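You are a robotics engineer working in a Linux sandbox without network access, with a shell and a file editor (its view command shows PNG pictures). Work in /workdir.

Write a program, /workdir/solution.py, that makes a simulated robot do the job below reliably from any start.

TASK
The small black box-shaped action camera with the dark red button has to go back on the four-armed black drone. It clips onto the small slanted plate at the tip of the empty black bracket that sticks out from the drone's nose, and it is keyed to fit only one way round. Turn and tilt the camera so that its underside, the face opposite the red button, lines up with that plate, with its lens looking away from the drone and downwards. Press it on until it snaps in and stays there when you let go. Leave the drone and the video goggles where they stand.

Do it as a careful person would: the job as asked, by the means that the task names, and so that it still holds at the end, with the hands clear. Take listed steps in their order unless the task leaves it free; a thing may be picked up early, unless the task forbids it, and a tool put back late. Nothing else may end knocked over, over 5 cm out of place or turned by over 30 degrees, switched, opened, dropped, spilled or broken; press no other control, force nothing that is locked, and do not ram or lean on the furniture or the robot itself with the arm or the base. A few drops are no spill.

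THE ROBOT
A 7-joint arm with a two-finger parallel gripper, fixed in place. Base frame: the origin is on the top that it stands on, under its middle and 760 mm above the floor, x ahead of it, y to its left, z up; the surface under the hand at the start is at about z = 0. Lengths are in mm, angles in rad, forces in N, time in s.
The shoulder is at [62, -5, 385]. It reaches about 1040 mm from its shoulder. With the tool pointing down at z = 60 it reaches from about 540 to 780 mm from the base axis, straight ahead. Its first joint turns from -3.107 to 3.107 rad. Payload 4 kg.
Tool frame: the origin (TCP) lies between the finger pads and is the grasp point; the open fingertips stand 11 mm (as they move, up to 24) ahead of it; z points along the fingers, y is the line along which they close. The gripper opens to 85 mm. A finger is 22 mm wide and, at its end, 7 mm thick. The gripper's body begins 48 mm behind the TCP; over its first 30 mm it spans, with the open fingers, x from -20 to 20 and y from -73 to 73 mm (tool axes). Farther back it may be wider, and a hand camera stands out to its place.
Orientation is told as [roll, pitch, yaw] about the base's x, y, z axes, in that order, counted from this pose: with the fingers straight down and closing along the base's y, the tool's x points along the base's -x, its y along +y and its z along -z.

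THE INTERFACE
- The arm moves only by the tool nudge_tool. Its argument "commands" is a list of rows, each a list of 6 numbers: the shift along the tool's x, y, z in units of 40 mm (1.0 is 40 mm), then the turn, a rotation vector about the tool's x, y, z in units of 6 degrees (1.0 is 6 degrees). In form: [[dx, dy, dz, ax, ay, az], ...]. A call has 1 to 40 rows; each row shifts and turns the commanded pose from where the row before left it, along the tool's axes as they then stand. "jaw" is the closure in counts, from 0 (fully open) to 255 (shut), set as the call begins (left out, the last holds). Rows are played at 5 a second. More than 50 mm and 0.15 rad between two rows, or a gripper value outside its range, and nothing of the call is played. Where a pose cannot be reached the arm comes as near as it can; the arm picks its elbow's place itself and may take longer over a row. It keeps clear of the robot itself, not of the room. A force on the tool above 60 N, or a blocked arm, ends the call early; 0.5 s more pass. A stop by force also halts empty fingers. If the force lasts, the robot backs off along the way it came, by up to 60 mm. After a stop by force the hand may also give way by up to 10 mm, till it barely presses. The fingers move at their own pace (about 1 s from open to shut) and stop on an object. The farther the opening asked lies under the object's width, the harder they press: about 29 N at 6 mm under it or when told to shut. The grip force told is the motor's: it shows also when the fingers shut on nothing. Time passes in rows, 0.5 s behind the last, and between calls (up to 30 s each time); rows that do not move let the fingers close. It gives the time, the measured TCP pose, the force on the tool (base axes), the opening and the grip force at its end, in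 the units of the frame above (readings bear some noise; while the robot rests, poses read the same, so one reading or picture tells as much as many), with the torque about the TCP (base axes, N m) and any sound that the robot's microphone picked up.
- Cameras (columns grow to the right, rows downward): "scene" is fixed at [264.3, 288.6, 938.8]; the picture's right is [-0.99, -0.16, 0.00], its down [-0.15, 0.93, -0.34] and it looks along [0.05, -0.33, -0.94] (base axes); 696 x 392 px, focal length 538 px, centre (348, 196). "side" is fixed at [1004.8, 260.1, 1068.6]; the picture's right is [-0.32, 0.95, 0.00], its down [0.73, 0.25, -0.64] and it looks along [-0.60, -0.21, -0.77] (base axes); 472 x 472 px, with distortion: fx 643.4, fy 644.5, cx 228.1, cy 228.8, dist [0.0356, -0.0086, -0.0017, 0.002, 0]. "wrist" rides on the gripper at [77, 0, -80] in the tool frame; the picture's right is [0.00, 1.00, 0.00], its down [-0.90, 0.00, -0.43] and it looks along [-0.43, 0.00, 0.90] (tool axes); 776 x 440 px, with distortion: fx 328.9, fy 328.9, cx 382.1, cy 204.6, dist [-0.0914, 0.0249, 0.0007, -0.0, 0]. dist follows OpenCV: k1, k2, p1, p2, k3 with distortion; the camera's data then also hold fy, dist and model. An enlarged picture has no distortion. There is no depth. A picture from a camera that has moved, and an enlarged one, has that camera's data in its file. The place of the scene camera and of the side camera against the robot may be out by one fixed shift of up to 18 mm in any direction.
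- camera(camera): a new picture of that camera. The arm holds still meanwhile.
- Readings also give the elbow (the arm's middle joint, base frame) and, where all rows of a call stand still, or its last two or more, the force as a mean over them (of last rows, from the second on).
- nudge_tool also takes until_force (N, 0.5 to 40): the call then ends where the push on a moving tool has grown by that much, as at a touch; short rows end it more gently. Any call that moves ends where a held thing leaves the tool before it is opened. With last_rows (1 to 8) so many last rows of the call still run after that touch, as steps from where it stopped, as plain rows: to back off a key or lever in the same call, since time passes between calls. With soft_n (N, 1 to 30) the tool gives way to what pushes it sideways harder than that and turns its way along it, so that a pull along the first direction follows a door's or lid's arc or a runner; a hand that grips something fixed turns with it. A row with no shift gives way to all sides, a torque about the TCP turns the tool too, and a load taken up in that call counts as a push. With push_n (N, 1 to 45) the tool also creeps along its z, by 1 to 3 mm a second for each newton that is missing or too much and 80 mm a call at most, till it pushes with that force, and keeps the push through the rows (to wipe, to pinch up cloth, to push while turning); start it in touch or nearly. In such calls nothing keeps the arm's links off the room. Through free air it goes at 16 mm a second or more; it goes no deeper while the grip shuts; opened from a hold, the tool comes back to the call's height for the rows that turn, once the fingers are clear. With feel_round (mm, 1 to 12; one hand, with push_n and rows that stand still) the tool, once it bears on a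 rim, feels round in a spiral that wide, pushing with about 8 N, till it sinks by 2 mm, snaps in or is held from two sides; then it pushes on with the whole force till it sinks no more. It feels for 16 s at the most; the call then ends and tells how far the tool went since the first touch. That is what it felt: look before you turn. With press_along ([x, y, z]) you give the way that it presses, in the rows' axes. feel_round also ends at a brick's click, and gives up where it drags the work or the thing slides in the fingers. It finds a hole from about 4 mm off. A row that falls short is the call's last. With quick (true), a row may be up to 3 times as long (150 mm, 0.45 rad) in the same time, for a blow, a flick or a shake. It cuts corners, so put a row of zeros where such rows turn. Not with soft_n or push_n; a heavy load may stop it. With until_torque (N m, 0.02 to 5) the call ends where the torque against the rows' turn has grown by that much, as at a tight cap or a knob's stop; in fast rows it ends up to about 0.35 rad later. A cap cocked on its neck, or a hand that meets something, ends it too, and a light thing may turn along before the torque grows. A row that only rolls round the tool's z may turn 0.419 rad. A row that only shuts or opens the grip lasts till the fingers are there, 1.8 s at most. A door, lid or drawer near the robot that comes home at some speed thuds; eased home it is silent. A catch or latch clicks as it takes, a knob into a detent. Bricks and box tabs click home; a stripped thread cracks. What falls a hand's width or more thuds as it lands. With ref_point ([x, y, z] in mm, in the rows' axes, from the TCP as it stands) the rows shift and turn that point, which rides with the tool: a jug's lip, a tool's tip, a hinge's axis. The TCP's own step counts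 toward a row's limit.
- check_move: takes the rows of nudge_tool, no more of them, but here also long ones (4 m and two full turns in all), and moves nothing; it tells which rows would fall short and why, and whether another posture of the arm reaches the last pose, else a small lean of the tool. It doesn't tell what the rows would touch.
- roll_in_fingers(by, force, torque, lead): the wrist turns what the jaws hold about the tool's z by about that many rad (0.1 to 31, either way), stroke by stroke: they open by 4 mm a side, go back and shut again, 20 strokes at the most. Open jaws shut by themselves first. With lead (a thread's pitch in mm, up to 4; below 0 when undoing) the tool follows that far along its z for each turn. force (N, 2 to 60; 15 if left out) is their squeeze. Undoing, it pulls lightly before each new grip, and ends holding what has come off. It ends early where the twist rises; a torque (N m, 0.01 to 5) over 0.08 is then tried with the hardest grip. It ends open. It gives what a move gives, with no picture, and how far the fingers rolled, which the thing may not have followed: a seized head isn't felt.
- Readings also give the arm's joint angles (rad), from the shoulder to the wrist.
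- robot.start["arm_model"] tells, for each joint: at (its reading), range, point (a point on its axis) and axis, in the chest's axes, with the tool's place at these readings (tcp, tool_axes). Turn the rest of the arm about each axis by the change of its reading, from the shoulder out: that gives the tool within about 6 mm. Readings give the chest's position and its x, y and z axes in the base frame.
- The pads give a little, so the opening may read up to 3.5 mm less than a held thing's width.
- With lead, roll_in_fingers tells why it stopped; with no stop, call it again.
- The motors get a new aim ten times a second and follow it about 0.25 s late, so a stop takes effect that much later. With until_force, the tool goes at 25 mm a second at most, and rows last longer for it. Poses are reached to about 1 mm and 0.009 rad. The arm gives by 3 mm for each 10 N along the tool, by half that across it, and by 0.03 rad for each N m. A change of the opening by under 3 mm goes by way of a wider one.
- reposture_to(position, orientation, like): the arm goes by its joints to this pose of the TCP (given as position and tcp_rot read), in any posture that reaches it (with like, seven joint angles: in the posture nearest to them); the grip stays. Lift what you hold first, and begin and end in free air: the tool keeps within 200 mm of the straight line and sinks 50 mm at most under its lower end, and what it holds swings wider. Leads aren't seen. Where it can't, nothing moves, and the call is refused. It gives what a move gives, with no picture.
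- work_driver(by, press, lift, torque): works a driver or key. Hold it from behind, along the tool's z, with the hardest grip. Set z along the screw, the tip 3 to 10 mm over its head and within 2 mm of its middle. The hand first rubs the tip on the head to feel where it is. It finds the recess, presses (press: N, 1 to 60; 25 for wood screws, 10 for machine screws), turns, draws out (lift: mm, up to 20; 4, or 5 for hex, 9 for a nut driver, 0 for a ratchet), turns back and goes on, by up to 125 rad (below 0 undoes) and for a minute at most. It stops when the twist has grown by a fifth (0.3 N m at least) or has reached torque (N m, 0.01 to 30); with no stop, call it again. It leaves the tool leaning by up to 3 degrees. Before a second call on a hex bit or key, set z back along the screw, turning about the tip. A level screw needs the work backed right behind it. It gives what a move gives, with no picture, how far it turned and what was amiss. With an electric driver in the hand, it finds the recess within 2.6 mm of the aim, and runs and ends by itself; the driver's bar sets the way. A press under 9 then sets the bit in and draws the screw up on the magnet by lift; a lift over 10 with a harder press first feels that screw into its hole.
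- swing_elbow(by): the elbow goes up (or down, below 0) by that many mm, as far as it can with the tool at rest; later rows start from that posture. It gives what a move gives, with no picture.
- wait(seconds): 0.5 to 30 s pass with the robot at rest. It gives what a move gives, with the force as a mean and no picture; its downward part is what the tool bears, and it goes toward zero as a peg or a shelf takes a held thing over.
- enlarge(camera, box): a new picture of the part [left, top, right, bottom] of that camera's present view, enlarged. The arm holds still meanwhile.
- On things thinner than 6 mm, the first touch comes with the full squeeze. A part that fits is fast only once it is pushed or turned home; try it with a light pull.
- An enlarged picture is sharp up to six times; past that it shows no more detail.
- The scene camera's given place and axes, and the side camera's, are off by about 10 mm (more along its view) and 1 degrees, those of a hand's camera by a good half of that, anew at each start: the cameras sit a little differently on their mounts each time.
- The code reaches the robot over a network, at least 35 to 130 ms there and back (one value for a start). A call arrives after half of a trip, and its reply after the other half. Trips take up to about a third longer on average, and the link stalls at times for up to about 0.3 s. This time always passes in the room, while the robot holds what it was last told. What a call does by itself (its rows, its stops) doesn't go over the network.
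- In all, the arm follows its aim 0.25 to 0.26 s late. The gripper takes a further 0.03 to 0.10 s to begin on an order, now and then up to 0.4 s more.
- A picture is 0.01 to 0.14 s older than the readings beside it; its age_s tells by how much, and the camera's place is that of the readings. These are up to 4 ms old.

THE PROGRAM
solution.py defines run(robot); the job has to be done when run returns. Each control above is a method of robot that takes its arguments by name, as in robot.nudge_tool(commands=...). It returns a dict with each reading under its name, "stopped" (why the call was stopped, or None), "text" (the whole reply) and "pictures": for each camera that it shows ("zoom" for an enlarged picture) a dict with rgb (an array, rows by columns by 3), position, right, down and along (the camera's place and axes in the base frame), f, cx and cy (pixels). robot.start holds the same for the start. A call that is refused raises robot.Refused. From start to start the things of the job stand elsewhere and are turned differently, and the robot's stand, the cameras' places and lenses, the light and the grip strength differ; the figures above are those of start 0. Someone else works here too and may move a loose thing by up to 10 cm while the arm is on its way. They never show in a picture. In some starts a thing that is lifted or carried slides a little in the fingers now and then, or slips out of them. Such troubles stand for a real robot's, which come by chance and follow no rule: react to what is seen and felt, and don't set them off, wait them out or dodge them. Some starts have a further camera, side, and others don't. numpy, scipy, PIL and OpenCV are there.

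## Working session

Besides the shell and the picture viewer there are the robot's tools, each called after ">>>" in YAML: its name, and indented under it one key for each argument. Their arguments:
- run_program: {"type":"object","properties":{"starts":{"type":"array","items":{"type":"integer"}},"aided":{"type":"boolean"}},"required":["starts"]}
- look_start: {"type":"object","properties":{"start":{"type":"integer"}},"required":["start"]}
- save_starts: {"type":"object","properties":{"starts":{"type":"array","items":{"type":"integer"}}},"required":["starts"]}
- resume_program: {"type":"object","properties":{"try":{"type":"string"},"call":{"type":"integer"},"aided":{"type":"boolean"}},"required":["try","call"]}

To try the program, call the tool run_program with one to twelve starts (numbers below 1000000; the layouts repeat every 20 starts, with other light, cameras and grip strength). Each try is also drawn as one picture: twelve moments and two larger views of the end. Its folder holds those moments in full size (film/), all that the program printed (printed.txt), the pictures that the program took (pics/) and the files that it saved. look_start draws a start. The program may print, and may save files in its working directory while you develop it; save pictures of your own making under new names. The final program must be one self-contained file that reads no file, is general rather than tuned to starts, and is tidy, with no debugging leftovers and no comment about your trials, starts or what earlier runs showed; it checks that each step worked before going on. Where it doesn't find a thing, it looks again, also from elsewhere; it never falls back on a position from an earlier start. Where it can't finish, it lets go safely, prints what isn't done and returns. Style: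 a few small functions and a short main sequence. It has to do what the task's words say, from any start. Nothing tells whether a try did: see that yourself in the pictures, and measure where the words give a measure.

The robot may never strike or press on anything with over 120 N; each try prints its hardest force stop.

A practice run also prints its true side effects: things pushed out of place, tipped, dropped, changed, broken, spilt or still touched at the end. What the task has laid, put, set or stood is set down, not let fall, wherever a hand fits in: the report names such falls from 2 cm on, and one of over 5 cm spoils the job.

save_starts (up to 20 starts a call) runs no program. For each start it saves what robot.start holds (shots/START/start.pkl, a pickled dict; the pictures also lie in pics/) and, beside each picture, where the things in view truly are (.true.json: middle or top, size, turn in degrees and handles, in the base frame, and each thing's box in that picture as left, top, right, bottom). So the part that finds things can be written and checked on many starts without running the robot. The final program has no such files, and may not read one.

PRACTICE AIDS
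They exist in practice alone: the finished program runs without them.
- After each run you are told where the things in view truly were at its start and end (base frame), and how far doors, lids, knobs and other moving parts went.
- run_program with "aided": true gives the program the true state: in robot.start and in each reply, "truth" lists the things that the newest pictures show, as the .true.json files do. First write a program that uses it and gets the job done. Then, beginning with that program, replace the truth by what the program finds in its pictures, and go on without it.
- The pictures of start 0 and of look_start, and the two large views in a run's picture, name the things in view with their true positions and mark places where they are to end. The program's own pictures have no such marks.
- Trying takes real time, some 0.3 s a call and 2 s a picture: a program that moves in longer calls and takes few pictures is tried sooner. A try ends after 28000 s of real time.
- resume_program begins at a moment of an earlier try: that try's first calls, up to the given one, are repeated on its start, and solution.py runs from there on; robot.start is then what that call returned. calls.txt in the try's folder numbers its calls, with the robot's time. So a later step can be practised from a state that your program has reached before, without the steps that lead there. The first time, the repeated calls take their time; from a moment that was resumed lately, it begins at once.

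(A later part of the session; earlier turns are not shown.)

>>> run_program:
  starts: [50,51,52,53,54,55,56,57,58,59]

```text
start 50: the program ran to its end; ended at 155 s after 69 calls; force stops 0; side effects: none; picture: runs/027_start50/film.png
truly, at the start (base frame, mm): camera tilt mount middle [557.0, -110.0, 145.0], turned to -0.0 degrees (shut 0.0, open 45.0); camera record button middle [330.0, 180.0, 46.0], slid to -0.0 (shut 0.0, open 1.0); camera power button middle [384.0, 180.0, 24.0], slid to -0.0 (shut 0.0, open 1.0); action camera middle [350.0, 175.0, 23.0], turned 0.0 degrees
truly, at the end (base frame, mm): camera tilt mount middle [557.0, -110.0, 145.0], turned to 0.3 degrees (shut 0.0, open 45.0); camera record button middle [577.0, -59.0, 146.0], slid to -0.0 (shut 0.0, open 1.0); action camera middle [557.0, -81.0, 142.0], turned 180.0 degrees; camera power button middle [523.0, -81.0, 147.0], slid to -0.0 (shut 0.0, open 1.0); goggles top strap middle [602.0, -3.0, 41.0]; second goggles side strap middle [511.0, 3.0, 17.0]; front right motor middle [327.0, -87.0, 210.0], turned to -0.0 degrees (shut 0.0, open 360.0); front left motor middle [787.0, -87.0, 210.0], turned to -0.0 degrees (shut 0.0, open 360.0); goggles head pad middle [590.0, 47.0, 4.0], turned -170.0 degrees; goggles antenna middle [671.0, -168.0, 125.0], turned -170.0 degrees; video goggles middle [615.0, -107.0, 43.0], turned -170.0 degrees; goggles band down button middle [595.0, -178.0, 83.0], slid to -0.0 (shut 0.0, open 1.0); first goggles side strap middle [674.0, 34.0, 18.0]; goggles channel down button middle [580.0, -181.0, 83.0], slid to -0.0 (shut 0.0, open 1.0); goggles menu button middle [614.0, -174.0, 83.0], slid to -0.0 (shut 0.0,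 open 1.0); goggles band up button middle [626.0, -172.0, 83.0], slid to -0.0 (shut 0.0, open 1.0)
truly, parts that move: camera tilt mount turns from 0 (shut) to 45 (open) degrees: -0 at the start, -0 to 0.3 on the way, 0.3 at the end; camera record button slides from 0 (shut) to 1 (open) mm: -0 at the start, -0 to -0 on the way, -0 at the end; camera power button slides from 0 (shut) to 1 (open) mm: -0 at the start, -0 to -0 on the way, -0 at the end; front right motor turns from 0 (shut) to 360 (open) degrees: -0 at the start, -0 to -0 on the way, -0 at the end; front left motor turns from 0 (shut) to 360 (open) degrees: -0 at the start, -0 to -0 on the way, -0 at the end; transmitter calibrate button slides from 0 (shut) to 1 (open) mm: -0 at the start, -0 to -0 on the way, -0 at the end; throttle stick turns from -25 (shut) to 25 (open) degrees: -25 at the start, -25 to -25 on the way, -25 at the end; transmitter beeper button slides from 0 (shut) to 1 (open) mm: -0 at the start, -0 to -0 on the way, -0 at the end
The camera is on the drone.

start 51: the program ran to its end; ended at 168 s after 73 calls; force stops 0; side effects: none; picture: runs/027_start51/film.png
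truly, at the start (base frame, mm): camera tilt mount middle [557.0, -110.0, 145.0], turned to -0.0 degrees (shut 0.0, open 45.0); drone bind button middle [506.0, -272.0, 204.0], slid to -0.0 (shut 0.0, open 1.0); rear right motor middle [327.0, -547.0, 210.0], turned to -0.0 degrees (shut 0.0, open 360.0); outer telemetry antenna middle [498.0, -442.0, 212.0], turned to 0.0 degrees (shut 0.0, open 90.0); gps mast middle [555.0, -426.0, 290.0], turned to -0.0 degrees (shut 0.0, open 80.0); inner telemetry antenna middle [519.0, -442.0, 212.0], turned to 0.0 degrees (shut 0.0, open 90.0); drone safety button middle [555.0, -452.0, 302.0], slid to -0.0 (shut 0.0, open 1.0); front right motor middle [327.0, -87.0, 210.0], turned to -0.0 degrees (shut 0.0, open 360.0); quadcopter drone middle [553.0, -323.0, 134.0], turned 180.0 degrees; field monitor middle [194.0, -246.0, 62.0], turned 148.0 degrees; transmitter volume knob middle [399.0, -196.0, 56.0], turned to 0.0 degrees (shut 0.0, open 240.0); monitor volume down button middle [268.0, -218.0, 25.0], slid to -0.0 (shut 0.0, open 1.0); monitor volume up button middle [257.0, -211.0, 25.0], slid to -0.0 (shut 0.0, open 1.0); pitch stick middle [314.0, -117.0, 70.0], turned to 0.0 degrees (shut 0.0, open 25.0); monitor down button middle [246.0, -204.0, 25.0], slid to -0.0 (shut 0.0, open 1.0); throttle stick middle [430.0, -142.0, 68.0], turned to -25.0 degrees (shut -25.0, open 25.0)
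truly, at the end (base frame, mm): camera tilt mount middle [557.0, -110.0, 145.0], turned to -0.0 degrees (shut 0.0, open 45.0); camera record button middle [577.0, -59.0, 146.0], slid to -0.0 (shut 0.0, open 1.0); action camera middle [557.0, -81.0, 142.0], turned -180.0 degrees; camera power button middle [523.0, -81.0, 146.0], slid to -0.0 (shut 0.0, open 1.0); goggles top strap middle [602.0, -3.0, 41.0]; second goggles side strap middle [511.0, 3.0, 17.0]; goggles head pad middle [590.0, 47.0, 4.0], turned -170.0 degrees; front left motor middle [787.0, -87.0, 210.0], turned to 0.0 degrees (shut 0.0, open 360.0); front right motor middle [327.0, -87.0, 210.0], turned to 0.0 degrees (shut 0.0, open 360.0); goggles antenna middle [671.0, -168.0, 125.0], turned -170.0 degrees; video goggles middle [615.0, -107.0, 43.0], turned -170.0 degrees; first goggles side strap middle [674.0, 34.0, 18.0]; goggles menu button middle [614.0, -174.0, 83.0], slid to -0.0 (shut 0.0, open 1.0); goggles band up button middle [626.0, -172.0, 83.0], slid to -0.0 (shut 0.0, open 1.0); goggles channel up button middle [637.0, -170.0, 83.0], slid to -0.0 (shut 0.0, open 1.0); goggles power button middle [649.0, -167.0, 83.0], slid to -0.0 (shut 0.0, open 1.0)
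truly, parts that move: camera tilt mount turns from 0 (shut) to 45 (open) degrees: -0 at the start, -0 to -0 on the way, -0 at the end; drone bind button slides from 0 (shut) to 1 (open) mm: -0 at the start, -0 to -0 on the way, -0 at the end; rear right motor turns from 0 (shut) to 360 (open) degrees: -0 at the start, -0 to -0 on the way, -0 at the end; outer telemetry antenna turns from 0 (shut) to 90 (open) degrees: 0 at the start, 0 to 0 on the way, 0 at the end; gps mast turns from 0 (shut) to 80 (open) degrees: -0 at the start, -0 to -0 on the way, -0 at the end; inner telemetry antenna turns from 0 (shut) to 90 (open) degrees: 0 at the start, 0 to 0 on the way, 0 at the end; drone safety button slides from 0 (shut) to 1 (open) mm: -0 at the start, -0 to -0 on the way, -0 at the end; front right motor turns from 0 (shut) to 360 (open) degrees: -0 at the start, -0 to -0 on the way, 0 at the end
The camera is on the drone.

start 52: the program ran to its end; ended at 148 s after 68 calls; force stops 0; side effects: none; picture: runs/027_start52/film.png
truly, at the start (base frame, mm): camera tilt mount middle [557.0, -110.0, 145.0], turned to -0.0 degrees (shut 0.0, open 45.0); front right motor middle [327.0, -87.0, 210.0], turned to -0.0 degrees (shut 0.0, open 360.0); camera record button middle [330.0, 180.0, 46.0], slid to -0.0 (shut 0.0, open 1.0); camera power button middle [384.0, 180.0, 24.0], slid to -0.0 (shut 0.0, open 1.0); action camera middle [350.0, 175.0, 23.0], turned 0.0 degrees; second goggles side strap middle [511.0, 2.0, 17.0]; goggles top strap middle [602.0, -3.0, 41.0]; transmitter beeper button middle [393.0, -90.0, 57.0], slid to -0.0 (shut 0.0, open 1.0); transmitter bind button middle [380.0, -86.0, 57.0], slid to -0.0 (shut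 0.0, open 1.0); transmitter calibrate button middle [407.0, -94.0, 57.0], slid to -0.0 (shut 0.0, open 1.0); transmitter power button middle [367.0, -82.0, 57.0], slid to -0.0 (shut 0.0, open 1.0); goggles head pad middle [590.0, 47.0, 4.0], turned -171.0 degrees; throttle stick middle [430.0, -142.0, 68.0], turned to -25.0 degrees (shut -25.0, open 25.0); pitch stick middle [314.0, -117.0, 70.0], turned to 0.0 degrees (shut 0.0, open 25.0); yaw gimbal middle [427.0, -151.0, 52.0], turned to 0.0 degrees (shut 0.0, open 25.0); roll gimbal middle [314.0, -117.0, 51.0], turned to -0.0 degrees (shut 0.0, open 25.0)
truly, at the end (base frame, mm): camera tilt mount middle [557.0, -110.0, 145.0], turned to 0.5 degrees (shut 0.0, open 45.0); camera record button middle [577.0, -59.0, 146.0], slid to -0.0 (shut 0.0, open 1.0); action camera middle [557.0, -81.0, 142.0], turned 180.0 degrees; camera power button middle [523.0, -81.0, 147.0], slid to -0.0 (shut 0.0, open 1.0); goggles top strap middle [602.0, -3.0, 41.0]; second goggles side strap middle [511.0, 2.0, 17.0]; front right motor middle [327.0, -87.0, 210.0], turned to 0.0 degrees (shut 0.0, open 360.0); front left motor middle [787.0, -88.0, 210.0], turned to 0.0 degrees (shut 0.0, open 360.0); goggles head pad middle [590.0, 47.0, 4.0], turned -171.0 degrees; goggles antenna middle [671.0, -168.0, 125.0], turned -170.0 degrees; video goggles middle [615.0, -107.0, 43.0], turned -170.0 degrees; first goggles side strap middle [674.0, 34.0, 18.0]; goggles menu button middle [614.0, -175.0, 83.0], slid to -0.0 (shut 0.0, open 1.0); goggles band up button middle [626.0, -173.0, 83.0], slid to -0.0 (shut 0.0, open 1.0); goggles channel up button middle [637.0, -170.0, 83.0], slid to -0.0 (shut 0.0, open 1.0); goggles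 power button middle [649.0, -168.0, 83.0], slid to -0.0 (shut 0.0, open 1.0)
truly, parts that move: camera tilt mount turns from 0 (shut) to 45 (open) degrees: -0 at the start, -0 to 0.5 on the way, 0.5 at the end; front right motor turns from 0 (shut) to 360 (open) degrees: -0 at the start, -0 to -0 on the way, 0 at the end; camera record button slides from 0 (shut) to 1 (open) mm: -0 at the start, -0 to -0 on the way, -0 at the end; camera power button slides from 0 (shut) to 1 (open) mm: -0 at the start, -0 to -0 on the way, -0 at the end; transmitter beeper button slides from 0 (shut) to 1 (open) mm: -0 at the start, -0 to -0 on the way, -0 at the end; transmitter bind button slides from 0 (shut) to 1 (open) mm: -0 at the start, -0 to -0 on the way, -0 at the end; transmitter calibrate button slides from 0 (shut) to 1 (open) mm: -0 at the start, -0 to -0 on the way, -0 at the end; transmitter power button slides from 0 (shut) to 1 (open) mm: -0 at the start, -0 to -0 on the way, -0 at the end
The camera is on the drone.

start 53: the program ran to its end; ended at 154 s after 71 calls; force stops 0; side effects: none; picture: runs/027_start53/film.png
truly, at the start (base frame, mm): camera tilt mount middle [557.0, -110.0, 145.0], turned to -0.0 degrees (shut 0.0, open 45.0); camera record button middle [330.0, 180.0, 46.0], slid to -0.0 (shut 0.0, open 1.0); action camera middle [350.0, 175.0, 23.0], turned 0.0 degrees
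truly, at the end (base frame, mm): camera tilt mount middle [557.0, -110.0, 145.0], turned to 0.7 degrees (shut 0.0, open 45.0); camera record button middle [577.0, -59.0, 147.0], slid to -0.0 (shut 0.0, open 1.0); action camera middle [557.0, -81.0, 142.0], turned 180.0 degrees; camera power button middle [523.0, -81.0, 147.0], slid to -0.0 (shut 0.0, open 1.0); goggles top strap middle [602.0, -3.0, 41.0]; second goggles side strap middle [511.0, 2.0, 17.0]; front right motor middle [327.0, -87.0, 210.0], turned to 0.0 degrees (shut 0.0, open 360.0); goggles head pad middle [590.0, 47.0, 4.0], turned -171.0 degrees; front left motor middle [787.0, -88.0, 210.0], turned to 0.0 degrees (shut 0.0, open 360.0); goggles antenna middle [671.0, -168.0, 125.0], turned -170.0 degrees; video goggles middle [615.0, -107.0, 43.0], turned -170.0 degrees; first goggles side strap middle [674.0, 34.0, 18.0]; goggles menu button middle [614.0, -175.0, 83.0], slid to -0.0 (shut 0.0, open 1.0); goggles band up button middle [626.0, -173.0, 83.0], slid to -0.0 (shut 0.0, open 1.0); goggles channel up button middle [637.0, -170.0, 83.0], slid to -0.0 (shut 0.0, open 1.0); transmitter calibrate button middle [407.0, -94.0, 57.0], slid to -0.0 (shut 0.0, open 1.0)
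truly, parts that move: camera tilt mount turns from 0 (shut) to 45 (open) degrees: -0 at the start, -0 to 0.8 on the way, 0.7 at the end; camera record button slides from 0 (shut) to 1 (open) mm: -0 at the start, -0 to -0 on the way, -0 at the end; front right motor turns from 0 (shut) to 360 (open) degrees: -0 at the start, -0 to -0 on the way, 0 at the end; front left motor turns from 0 (shut) to 360 (open) degrees: -0 at the start, -0 to -0 on the way, 0 at the end; transmitter calibrate button slides from 0 (shut) to 1 (open) mm: -0 at the start, -0 to -0 on the way, -0 at the end; throttle stick turns from -25 (shut) to 25 (open) degrees: -25 at the start, -25 to -25 on the way, -25 at the end; transmitter beeper button slides from 0 (shut) to 1 (open) mm: -0 at the start, -0 to -0 on the way, -0 at the end; transmitter bind button slides from 0 (shut) to 1 (open) mm: -0 at the start, -0 to -0 on the way, -0 at the end
The camera is on the drone.

start 54: the program ran to its end; ended at 161 s after 75 calls; force stops 0; side effects: none; picture: runs/027_start54/film.png
truly, at the start (base frame, mm): camera tilt mount middle [557.0, -110.0, 145.0], turned to -0.0 degrees (shut 0.0, open 45.0); front right motor middle [327.0, -87.0, 210.0], turned to -0.0 degrees (shut 0.0, open 360.0); goggles top strap middle [602.0, -3.0, 41.0]; second goggles side strap middle [511.0, 3.0, 17.0]; front left motor middle [787.0, -87.0, 210.0], turned to -0.0 degrees (shut 0.0, open 360.0); goggles antenna middle [671.0, -168.0, 125.0], turned -170.0 degrees; transmitter calibrate button middle [407.0, -94.0, 57.0], slid to -0.0 (shut 0.0, open 1.0); goggles menu button middle [614.0, -174.0, 83.0], slid to -0.0 (shut 0.0, open 1.0); video goggles middle [615.0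, -107.0, 43.0], turned -170.0 degrees; goggles band up button middle [626.0, -172.0, 83.0], slid to -0.0 (shut 0.0, open 1.0); throttle stick middle [430.0, -142.0, 68.0], turned to -25.0 degrees (shut -25.0, open 25.0); goggles head pad middle [590.0, 47.0, 4.0], turned -170.0 degrees; goggles channel up button middle [637.0, -170.0, 83.0], slid to -0.0 (shut 0.0, open 1.0); transmitter beeper button middle [394.0, -90.0, 57.0], slid to -0.0 (shut 0.0, open 1.0); goggles power button middle [649.0, -167.0, 83.0], slid to -0.0 (shut 0.0, open 1.0); transmitter bind button middle [380.0, -86.0, 57.0], slid to -0.0 (shut 0.0, open 1.0)
truly, at the end (base frame, mm): camera tilt mount middle [557.0, -110.0, 145.0], turned to 0.5 degrees (shut 0.0, open 45.0); camera record button middle [577.0, -59.0, 146.0], slid to -0.0 (shut 0.0, open 1.0); action camera middle [557.0, -81.0, 142.0], turned -180.0 degrees; camera power button middle [523.0, -81.0, 147.0], slid to -0.0 (shut 0.0, open 1.0); goggles top strap middle [602.0, -3.0, 41.0]; second goggles side strap middle [511.0, 3.0, 17.0]; front right motor middle [327.0, -87.0, 210.0], turned to -0.0 degrees (shut 0.0, open 360.0); goggles head pad middle [590.0, 47.0, 4.0], turned -170.0 degrees; front left motor middle [787.0, -87.0, 210.0], turned to -0.0 degrees (shut 0.0, open 360.0); goggles antenna middle [671.0, -168.0, 125.0], turned -170.0 degrees; video goggles middle [615.0, -107.0, 43.0], turned -170.0 degrees; first goggles side strap middle [674.0, 34.0, 18.0]; goggles menu button middle [614.0, -174.0, 83.0], slid to -0.0 (shut 0.0, open 1.0); goggles band up button middle [626.0, -172.0, 83.0], slid to -0.0 (shut 0.0, open 1.0); goggles channel up button middle [637.0, -170.0, 83.0], slid to -0.0 (shut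 0.0, open 1.0); goggles power button middle [649.0, -167.0, 83.0], slid to -0.0 (shut 0.0, open 1.0)
truly, parts that move: camera tilt mount turns from 0 (shut) to 45 (open) degrees: -0 at the start, -0 to 0.5 on the way, 0.5 at the end; front right motor turns from 0 (shut) to 360 (open) degrees: -0 at the start, -0 to -0 on the way, -0 at the end; front left motor turns from 0 (shut) to 360 (open) degrees: -0 at the start, -0 to -0 on the way, -0 at the end; transmitter calibrate button slides from 0 (shut) to 1 (open) mm: -0 at the start, -0 to -0 on the way, -0 at the end; goggles menu button slides from 0 (shut) to 1 (open) mm: -0 at the start, -0 to -0 on the way, -0 at the end; goggles band up button slides from 0 (shut) to 1 (open) mm: -0 at the start, -0 to -0 on the way, -0 at the end; throttle stick turns from -25 (shut) to 25 (open) degrees: -25 at the start, -25 to -25 on the way, -25 at the end; goggles channel up button slides from 0 (shut) to 1 (open) mm: -0 at the start, -0 to -0 on the way, -0 at the end
The camera is on the drone.

start 55: the program ran to its end; ended at 160 s after 68 calls; force stops 0; side effects: none; picture: runs/027_start55/film.png
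truly, at the start (base frame, mm): camera tilt mount middle [507.0, -110.0, 145.0], turned to -0.0 degrees (shut 0.0, open 45.0); drone bind button middle [456.0, -272.0, 204.0], slid to -0.0 (shut 0.0, open 1.0); gps mast middle [505.0, -426.0, 290.0], turned to -0.0 degrees (shut 0.0, open 80.0); quadcopter drone middle [503.0, -323.0, 134.0], turned 180.0 degrees; drone safety button middle [505.0, -452.0, 302.0], slid to -0.0 (shut 0.0, open 1.0); inner telemetry antenna middle [469.0, -442.0, 212.0], turned to 0.0 degrees (shut 0.0, open 90.0); outer telemetry antenna middle [448.0, -442.0, 212.0], turned to 0.0 degrees (shut 0.0, open 90.0); goggles antenna middle [621.0, -168.0, 125.0], turned -170.0 degrees; goggles channel down button middle [530.0, -181.0, 83.0], slid to -0.0 (shut 0.0, open 1.0); goggles band down button middle [545.0, -178.0, 83.0], slid to -0.0 (shut 0.0, open 1.0); goggles band up button middle [576.0, -172.0, 83.0], slid to -0.0 (shut 0.0, open 1.0); goggles channel up button middle [587.0, -170.0, 83.0], slid to -0.0 (shut 0.0, open 1.0); front right motor middle [277.0, -87.0, 210.0], turned to -0.0 degrees (shut 0.0, open 360.0); goggles power button middle [599.0, -167.0, 83.0], slid to -0.0 (shut 0.0, open 1.0); front left motor middle [737.0, -87.0, 210.0], turned to -0.0 degrees (shut 0.0, open 360.0); throttle stick middle [380.0, -142.0, 68.0], turned to -25.0 degrees (shut -25.0, open 25.0)
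truly, at the end (base frame, mm): camera tilt mount middle [507.0, -110.0, 145.0], turned to 0.2 degrees (shut 0.0, open 45.0); camera record button middle [527.0, -59.0, 146.0], slid to -0.0 (shut 0.0, open 1.0); action camera middle [507.0, -81.0, 142.0], turned -180.0 degrees; camera power button middle [473.0, -81.0, 146.0], slid to -0.0 (shut 0.0, open 1.0); goggles top strap middle [552.0, -3.0, 41.0]; second goggles side strap middle [461.0, 3.0, 17.0]; front right motor middle [277.0, -87.0, 210.0], turned to 0.0 degrees (shut 0.0, open 360.0); goggles head pad middle [540.0, 47.0, 4.0], turned -170.0 degrees; front left motor middle [737.0, -87.0, 210.0], turned to 0.0 degrees (shut 0.0, open 360.0); goggles antenna middle [621.0, -168.0, 125.0], turned -170.0 degrees; video goggles middle [565.0, -107.0, 43.0], turned -170.0 degrees; first goggles side strap middle [624.0, 34.0, 18.0]; goggles band down button middle [545.0, -178.0, 83.0], slid to -0.0 (shut 0.0, open 1.0); goggles channel down button middle [530.0, -181.0, 83.0], slid to -0.0 (shut 0.0, open 1.0); goggles menu button middle [564.0, -174.0, 83.0], slid to -0.0 (shut 0.0, open 1.0); goggles band up button middle [576.0, -172.0, 83.0], slid to -0.0 (shut 0.0, open 1.0)
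truly, parts that move: camera tilt mount turns from 0 (shut) to 45 (open) degrees: -0 at the start, -0 to 0.3 on the way, 0.2 at the end; drone bind button slides from 0 (shut) to 1 (open) mm: -0 at the start, -0 to -0 on the way, -0 at the end; gps mast turns from 0 (shut) to 80 (open) degrees: -0 at the start, -0 to -0 on the way, -0 at the end; drone safety button slides from 0 (shut) to 1 (open) mm: -0 at the start, -0 to -0 on the way, -0 at the end; inner telemetry antenna turns from 0 (shut) to 90 (open) degrees: 0 at the start, 0 to 0 on the way, 0 at the end; outer telemetry antenna turns from 0 (shut) to 90 (open) degrees: 0 at the start, 0 to 0 on the way, 0 at the end; goggles channel down button slides from 0 (shut) to 1 (open) mm: -0 at the start, -0 to -0 on the way, -0 at the end; goggles band down button slides from 0 (shut) to 1 (open) mm: -0 at the start, -0 to -0 on the way, -0 at the end
The camera is on the drone.

start 56: the program ran to its end; ended at 154 s after 72 calls; force stops 0; side effects: none; picture: runs/027_start56/film.png
truly, at the start (base frame, mm): camera tilt mount middle [557.0, -110.0, 145.0], turned to -0.0 degrees (shut 0.0, open 45.0); camera record button middle [330.0, 180.0, 46.0], slid to -0.0 (shut 0.0, open 1.0); camera power button middle [384.0, 180.0, 24.0], slid to -0.0 (shut 0.0, open 1.0); action camera middle [350.0, 175.0, 23.0], turned 0.0 degrees; front right motor middle [327.0, -87.0, 210.0], turned to -0.0 degrees (shut 0.0, open 360.0); goggles top strap middle [602.0, -3.0, 41.0]; second goggles side strap middle [511.0, 2.0, 17.0]; goggles head pad middle [590.0, 47.0, 4.0], turned -171.0 degrees
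truly, at the end (base frame, mm): camera tilt mount middle [557.0, -110.0, 145.0], turned to 0.7 degrees (shut 0.0, open 45.0); camera record button middle [577.0, -59.0, 147.0], slid to -0.0 (shut 0.0, open 1.0); action camera middle [557.0, -81.0, 142.0], turned 180.0 degrees; camera power button middle [523.0, -81.0, 147.0], slid to -0.0 (shut 0.0, open 1.0); goggles top strap middle [602.0, -3.0, 41.0]; second goggles side strap middle [511.0, 2.0, 17.0]; front right motor middle [327.0, -87.0, 210.0], turned to 0.0 degrees (shut 0.0, open 360.0); goggles head pad middle [590.0, 47.0, 4.0], turned -171.0 degrees; front left motor middle [787.0, -88.0, 210.0], turned to 0.0 degrees (shut 0.0, open 360.0); goggles antenna middle [671.0, -168.0, 125.0], turned -170.0 degrees; video goggles middle [615.0, -107.0, 43.0], turned -170.0 degrees; first goggles side strap middle [674.0, 34.0, 18.0]; goggles menu button middle [614.0, -175.0, 83.0], slid to -0.0 (shut 0.0, open 1.0); goggles band up button middle [626.0, -173.0, 83.0], slid to -0.0 (shut 0.0, open 1.0); goggles channel up button middle [637.0, -170.0, 83.0], slid to -0.0 (shut 0.0, open 1.0); goggles power button middle [649.0, -168.0, 83.0], slid to -0.0 (shut 0.0, open 1.0)
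truly, parts that move: camera tilt mount turns from 0 (shut) to 45 (open) degrees: -0 at the start, -0 to 0.8 on the way, 0.7 at the end; camera record button slides from 0 (shut) to 1 (open) mm: -0 at the start, -0 to -0 on the way, -0 at the end; camera power button slides from 0 (shut) to 1 (open) mm: -0 at the start, -0 to -0 on the way, -0 at the end; front right motor turns from 0 (shut) to 360 (open) degrees: -0 at the start, -0 to -0 on the way, 0 at the end; front left motor turns from 0 (shut) to 360 (open) degrees: -0 at the start, -0 to -0 on the way, 0 at the end; transmitter calibrate button slides from 0 (shut) to 1 (open) mm: -0 at the start, -0 to -0 on the way, -0 at the end; throttle stick turns from -25 (shut) to 25 (open) degrees: -25 at the start, -25 to -25 on the way, -25 at the end; transmitter beeper button slides from 0 (shut) to 1 (open) mm: -0 at the start, -0 to -0 on the way, -0 at the end
The camera is on the drone.

start 57: the program ran to its end; ended at 157 s after 70 calls; force stops 0; side effects: none; picture: runs/027_start57/film.png
truly, at the start (base frame, mm): camera tilt mount middle [557.0, -110.0, 145.0], turned to -0.0 degrees (shut 0.0, open 45.0); camera record button middle [330.0, 180.0, 46.0], slid to -0.0 (shut 0.0, open 1.0); camera power button middle [384.0, 180.0, 24.0], slid to -0.0 (shut 0.0, open 1.0); action camera middle [350.0, 175.0, 23.0], turned 0.0 degrees; front right motor middle [327.0, -87.0, 210.0], turned to -0.0 degrees (shut 0.0, open 360.0); second goggles side strap middle [511.0, 2.0, 17.0]; goggles head pad middle [590.0, 47.0, 4.0], turned -171.0 degrees; goggles top strap middle [602.0, -3.0, 41.0]; transmitter power button middle [367.0, -82.0, 57.0], slid to -0.0 (shut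 0.0, open 1.0); transmitter bind button middle [380.0, -86.0, 57.0], slid to -0.0 (shut 0.0, open 1.0); transmitter beeper button middle [393.0, -90.0, 57.0], slid to -0.0 (shut 0.0, open 1.0); transmitter calibrate button middle [407.0, -94.0, 57.0], slid to -0.0 (shut 0.0, open 1.0); first goggles side strap middle [674.0, 34.0, 18.0]; pitch stick middle [314.0, -117.0, 70.0], turned to 0.0 degrees (shut 0.0, open 25.0); throttle stick middle [430.0, -142.0, 68.0], turned to -25.0 degrees (shut -25.0, open 25.0); roll gimbal middle [314.0, -117.0, 51.0], turned to -0.0 degrees (shut 0.0, open 25.0)
truly, at the end (base frame, mm): camera tilt mount middle [557.0, -110.0, 145.0], turned to -0.0 degrees (shut 0.0, open 45.0); camera record button middle [577.0, -59.0, 146.0], slid to -0.0 (shut 0.0, open 1.0); action camera middle [557.0, -81.0, 142.0], turned 180.0 degrees; camera power button middle [523.0, -81.0, 146.0], slid to -0.0 (shut 0.0, open 1.0); goggles top strap middle [602.0, -3.0, 41.0]; second goggles side strap middle [511.0, 2.0, 17.0]; front right motor middle [327.0, -87.0, 210.0], turned to 0.0 degrees (shut 0.0, open 360.0); front left motor middle [787.0, -88.0, 210.0], turned to 0.0 degrees (shut 0.0, open 360.0); goggles head pad middle [590.0, 47.0, 4.0], turned -171.0 degrees; goggles antenna middle [671.0, -168.0, 125.0], turned -170.0 degrees; video goggles middle [615.0, -107.0, 43.0], turned -170.0 degrees; first goggles side strap middle [674.0, 34.0, 18.0]; goggles menu button middle [614.0, -175.0, 83.0], slid to -0.0 (shut 0.0, open 1.0); goggles band up button middle [626.0, -173.0, 83.0], slid to -0.0 (shut 0.0, open 1.0); goggles channel up button middle [637.0, -170.0, 83.0], slid to -0.0 (shut 0.0, open 1.0); goggles power button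 middle [649.0, -168.0, 83.0], slid to -0.0 (shut 0.0, open 1.0)
truly, parts that move: camera tilt mount turns from 0 (shut) to 45 (open) degrees: -0 at the start, -0 to -0 on the way, -0 at the end; camera record button slides from 0 (shut) to 1 (open) mm: -0 at the start, -0 to -0 on the way, -0 at the end; camera power button slides from 0 (shut) to 1 (open) mm: -0 at the start, -0 to -0 on the way, -0 at the end; front right motor turns from 0 (shut) to 360 (open) degrees: -0 at the start, -0 to -0 on the way, 0 at the end; transmitter power button slides from 0 (shut) to 1 (open) mm: -0 at the start, -0 to -0 on the way, -0 at the end; transmitter bind button slides from 0 (shut) to 1 (open) mm: -0 at the start, -0 to -0 on the way, -0 at the end; transmitter beeper button slides from 0 (shut) to 1 (open) mm: -0 at the start, -0 to -0 on the way, -0 at the end; transmitter calibrate button slides from 0 (shut) to 1 (open) mm: -0 at the start, -0 to -0 on the way, -0 at the end
The camera is on the drone.

start 58: the program ran to its end; ended at 162 s after 68 calls; force stops 0; side effects: none; picture: runs/027_start58/film.png
truly, at the start (base frame, mm): camera tilt mount middle [557.0, -110.0, 145.0], turned to -0.0 degrees (shut 0.0, open 45.0); drone bind button middle [506.0, -272.0, 204.0], slid to -0.0 (shut 0.0, open 1.0); gps mast middle [555.0, -426.0, 290.0], turned to -0.0 degrees (shut 0.0, open 80.0); quadcopter drone middle [553.0, -323.0, 134.0], turned 180.0 degrees; front right motor middle [327.0, -87.0, 210.0], turned to -0.0 degrees (shut 0.0, open 360.0); drone safety button middle [555.0, -452.0, 302.0], slid to -0.0 (shut 0.0, open 1.0); outer telemetry antenna middle [498.0, -442.0, 212.0], turned to 0.0 degrees (shut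 0.0, open 90.0); inner telemetry antenna middle [519.0, -442.0, 212.0], turned to 0.0 degrees (shut 0.0, open 90.0); transmitter mode switch middle [421.0, -194.0, 61.0], turned to -22.0 degrees (shut -22.0, open 22.0); transmitter arm switch middle [410.0, -208.0, 60.0], turned to -22.0 degrees (shut -22.0, open 22.0); throttle stick middle [430.0, -142.0, 68.0], turned to -25.0 degrees (shut -25.0, open 25.0); goggles channel down button middle [580.0, -181.0, 83.0], slid to -0.0 (shut 0.0, open 1.0); transmitter volume knob middle [399.0, -196.0, 56.0], turned to 0.0 degrees (shut 0.0, open 240.0); goggles band down button middle [595.0, -178.0, 83.0], slid to -0.0 (shut 0.0, open 1.0); yaw gimbal middle [427.0, -151.0, 52.0], turned to 0.0 degrees (shut 0.0, open 25.0); goggles antenna middle [671.0, -168.0, 125.0], turned -170.0 degrees
truly, at the end (base frame, mm): camera tilt mount middle [557.0, -110.0, 145.0], turned to 0.0 degrees (shut 0.0, open 45.0); camera record button middle [577.0, -58.0, 146.0], slid to -0.0 (shut 0.0, open 1.0); action camera middle [557.0, -81.0, 142.0], turned -180.0 degrees; camera power button middle [523.0, -81.0, 146.0], slid to -0.0 (shut 0.0, open 1.0); goggles top strap middle [602.0, -3.0, 41.0]; second goggles side strap middle [511.0, 3.0, 17.0]; front left motor middle [787.0, -87.0, 210.0], turned to 0.0 degrees (shut 0.0, open 360.0); front right motor middle [327.0, -87.0, 210.0], turned to 0.0 degrees (shut 0.0, open 360.0); goggles head pad middle [590.0, 47.0, 4.0], turned -170.0 degrees; goggles antenna middle [671.0, -168.0, 125.0], turned -170.0 degrees; video goggles middle [615.0, -107.0, 43.0], turned -170.0 degrees; first goggles side strap middle [674.0, 34.0, 18.0]; goggles band down button middle [595.0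, -178.0, 83.0], slid to -0.0 (shut 0.0, open 1.0); goggles channel down button middle [580.0, -181.0, 83.0], slid to -0.0 (shut 0.0, open 1.0); goggles menu button middle [614.0, -174.0, 83.0], slid to -0.0 (shut 0.0, open 1.0); goggles band up button middle [626.0, -172.0, 83.0], slid to -0.0 (shut 0.0, open 1.0)
truly, parts that move: camera tilt mount turns from 0 (shut) to 45 (open) degrees: -0 at the start, -0 to 0.1 on the way, 0 at the end; drone bind button slides from 0 (shut) to 1 (open) mm: -0 at the start, -0 to -0 on the way, -0 at the end; gps mast turns from 0 (shut) to 80 (open) degrees: -0 at the start, -0 to -0 on the way, -0 at the end; front right motor turns from 0 (shut) to 360 (open) degrees: -0 at the start, -0 to -0 on the way, 0 at the end; drone safety button slides from 0 (shut) to 1 (open) mm: -0 at the start, -0 to -0 on the way, -0 at the end; outer telemetry antenna turns from 0 (shut) to 90 (open) degrees: 0 at the start, 0 to 0 on the way, 0 at the end; inner telemetry antenna turns from 0 (shut) to 90 (open) degrees: 0 at the start, 0 to 0 on the way, 0 at the end; transmitter mode switch turns from -22 (shut) to 22 (open) degrees: -22 at the start, -22 to -22 on the way, -22 at the end
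The camera is on the drone.

start 59: the program ran to its end; ended at 160 s after 69 calls; force stops 0; side effects: none; picture: runs/027_start59/film.png
truly, at the start (base frame, mm): camera tilt mount middle [507.0, -110.0, 145.0], turned to -0.0 degrees (shut 0.0, open 45.0); front left motor middle [737.0, -88.0, 210.0], turned to -0.0 degrees (shut 0.0, open 360.0); goggles top strap middle [552.0, -3.0, 41.0]; goggles antenna middle [621.0, -168.0, 125.0], turned -170.0 degrees; goggles channel up button middle [587.0, -170.0, 83.0], slid to -0.0 (shut 0.0, open 1.0); video goggles middle [565.0, -107.0, 43.0], turned -170.0 degrees; goggles band up button middle [576.0, -173.0, 83.0], slid to -0.0 (shut 0.0, open 1.0); goggles menu button middle [564.0, -175.0, 83.0], slid to -0.0 (shut 0.0, open 1.0); goggles power button middle [599.0, -168.0, 83.0], slid to -0.0 (shut 0.0, open 1.0); goggles band down button middle [545.0, -178.0, 83.0], slid to -0.0 (shut 0.0, open 1.0); goggles search button middle [632.0, -161.0, 83.0], slid to -0.0 (shut 0.0, open 1.0); first goggles side strap middle [624.0, 34.0, 18.0]; second goggles side strap middle [461.0, 2.0, 17.0]; goggles head pad middle [540.0, 47.0, 4.0], turned -171.0 degrees; front right motor middle [277.0, -87.0, 210.0], turned to -0.0 degrees (shut 0.0, open 360.0); second receiver stub antenna middle [671.0, -13.0, 12.0], turned to -0.0 degrees (shut 0.0, open 90.0)
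truly, at the end (base frame, mm): camera tilt mount middle [507.0, -110.0, 145.0], turned to -0.0 degrees (shut 0.0, open 45.0); camera record button middle [527.0, -59.0, 146.0], slid to -0.0 (shut 0.0, open 1.0); action camera middle [507.0, -81.0, 142.0], turned 180.0 degrees; camera power button middle [473.0, -81.0, 146.0], slid to -0.0 (shut 0.0, open 1.0); goggles top strap middle [552.0, -3.0, 41.0]; second goggles side strap middle [461.0, 2.0, 17.0]; front right motor middle [277.0, -87.0, 210.0], turned to 0.0 degrees (shut 0.0, open 360.0); front left motor middle [737.0, -88.0, 210.0], turned to 0.0 degrees (shut 0.0, open 360.0); goggles head pad middle [540.0, 47.0, 4.0], turned -171.0 degrees; goggles antenna middle [621.0, -168.0, 125.0], turned -170.0 degrees; video goggles middle [565.0, -107.0, 43.0], turned -170.0 degrees; first goggles side strap middle [624.0, 34.0, 18.0]; goggles menu button middle [564.0, -175.0, 83.0], slid to -0.0 (shut 0.0, open 1.0); goggles band up button middle [576.0, -173.0, 83.0], slid to -0.0 (shut 0.0, open 1.0); goggles channel up button middle [587.0, -170.0, 83.0], slid to -0.0 (shut 0.0, open 1.0); goggles power button middle [599.0, -168.0, 83.0], slid to -0.0 (shut 0.0, open 1.0)
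truly, parts that move: camera tilt mount turns from 0 (shut) to 45 (open) degrees: -0 at the start, -0 to -0 on the way, -0 at the end; front left motor turns from 0 (shut) to 360 (open) degrees: -0 at the start, -0 to -0 on the way, 0 at the end; goggles channel up button slides from 0 (shut) to 1 (open) mm: -0 at the start, -0 to -0 on the way, -0 at the end; goggles band up button slides from 0 (shut) to 1 (open) mm: -0 at the start, -0 to -0 on the way, -0 at the end; goggles menu button slides from 0 (shut) to 1 (open) mm: -0 at the start, -0 to -0 on the way, -0 at the end; goggles power button slides from 0 (shut) to 1 (open) mm: -0 at the start, -0 to -0 on the way, -0 at the end; goggles band down button slides from 0 (shut) to 1 (open) mm: -0 at the start, -0 to -0 on the way, -0 at the end; goggles search button slides from 0 (shut) to 1 (open) mm: -0 at the start, -0 to -0 on the way, -0 at the end
The camera is on the drone.
```

```bash
cd /workdir && md5sum solution.py old/final_v4.py && wc -l solution.py && ls runs | tail -15 && ls runs/027_start59 && grep -n "open(\|truth\|imwrite\|np.load\|pickle" solution.py
```

```text
86610f1c15039a85cd5089586d199f26  solution.py
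86610f1c15039a85cd5089586d199f26  old/final_v4.py
602 solution.py
022_start40
023_start40
024_start40
025_start40
026_start46
027_start50
027_start51
027_start52
027_start53
027_start54
027_start55
027_start56
027_start57
027_start58
027_start59
calls.txt
film
film.png
pics
printed.txt
solution.py
```

View /workdir/runs/027_start59/film.png

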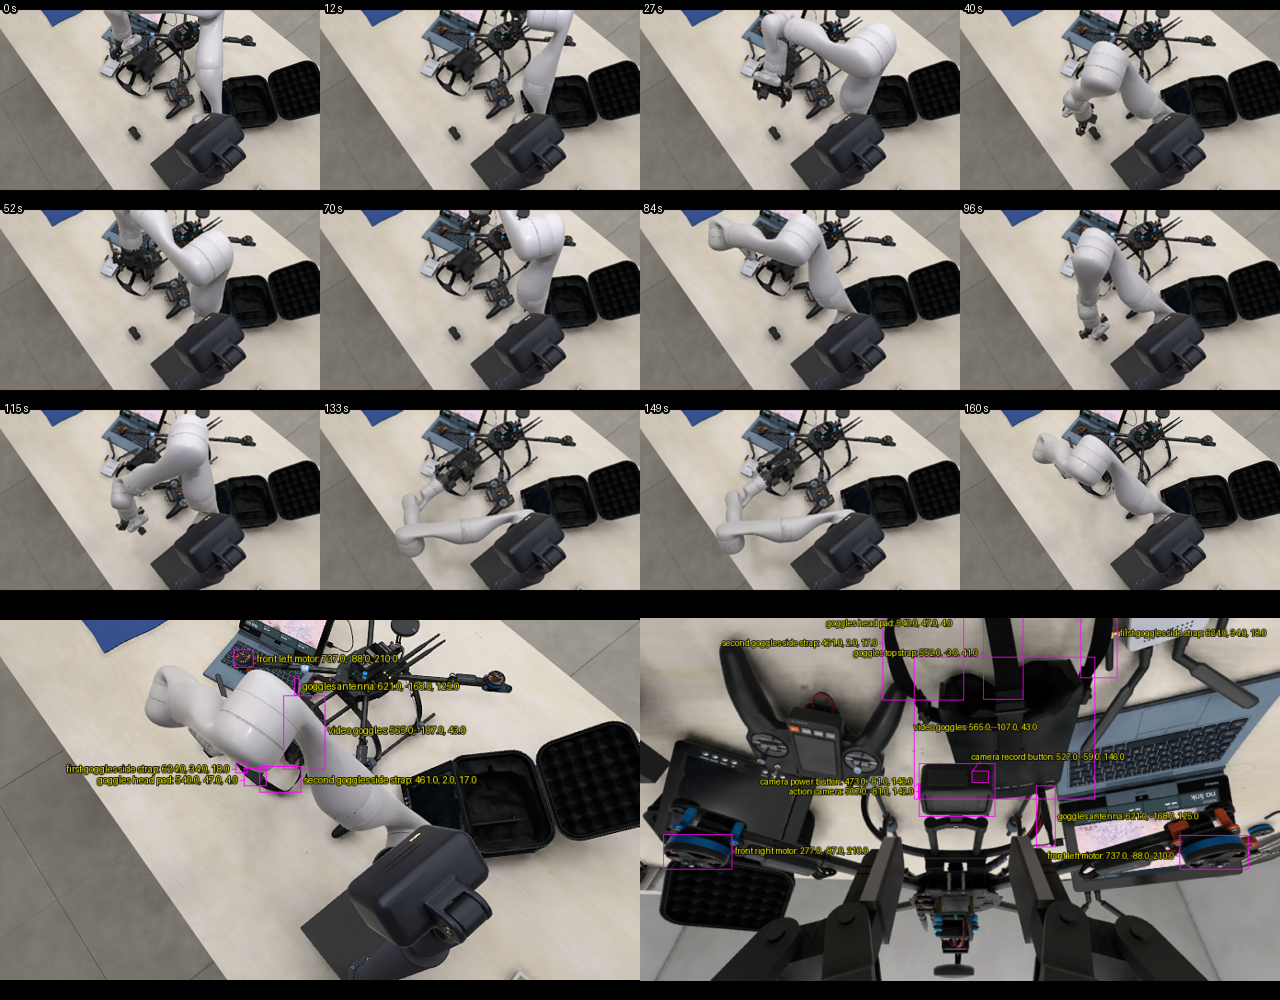

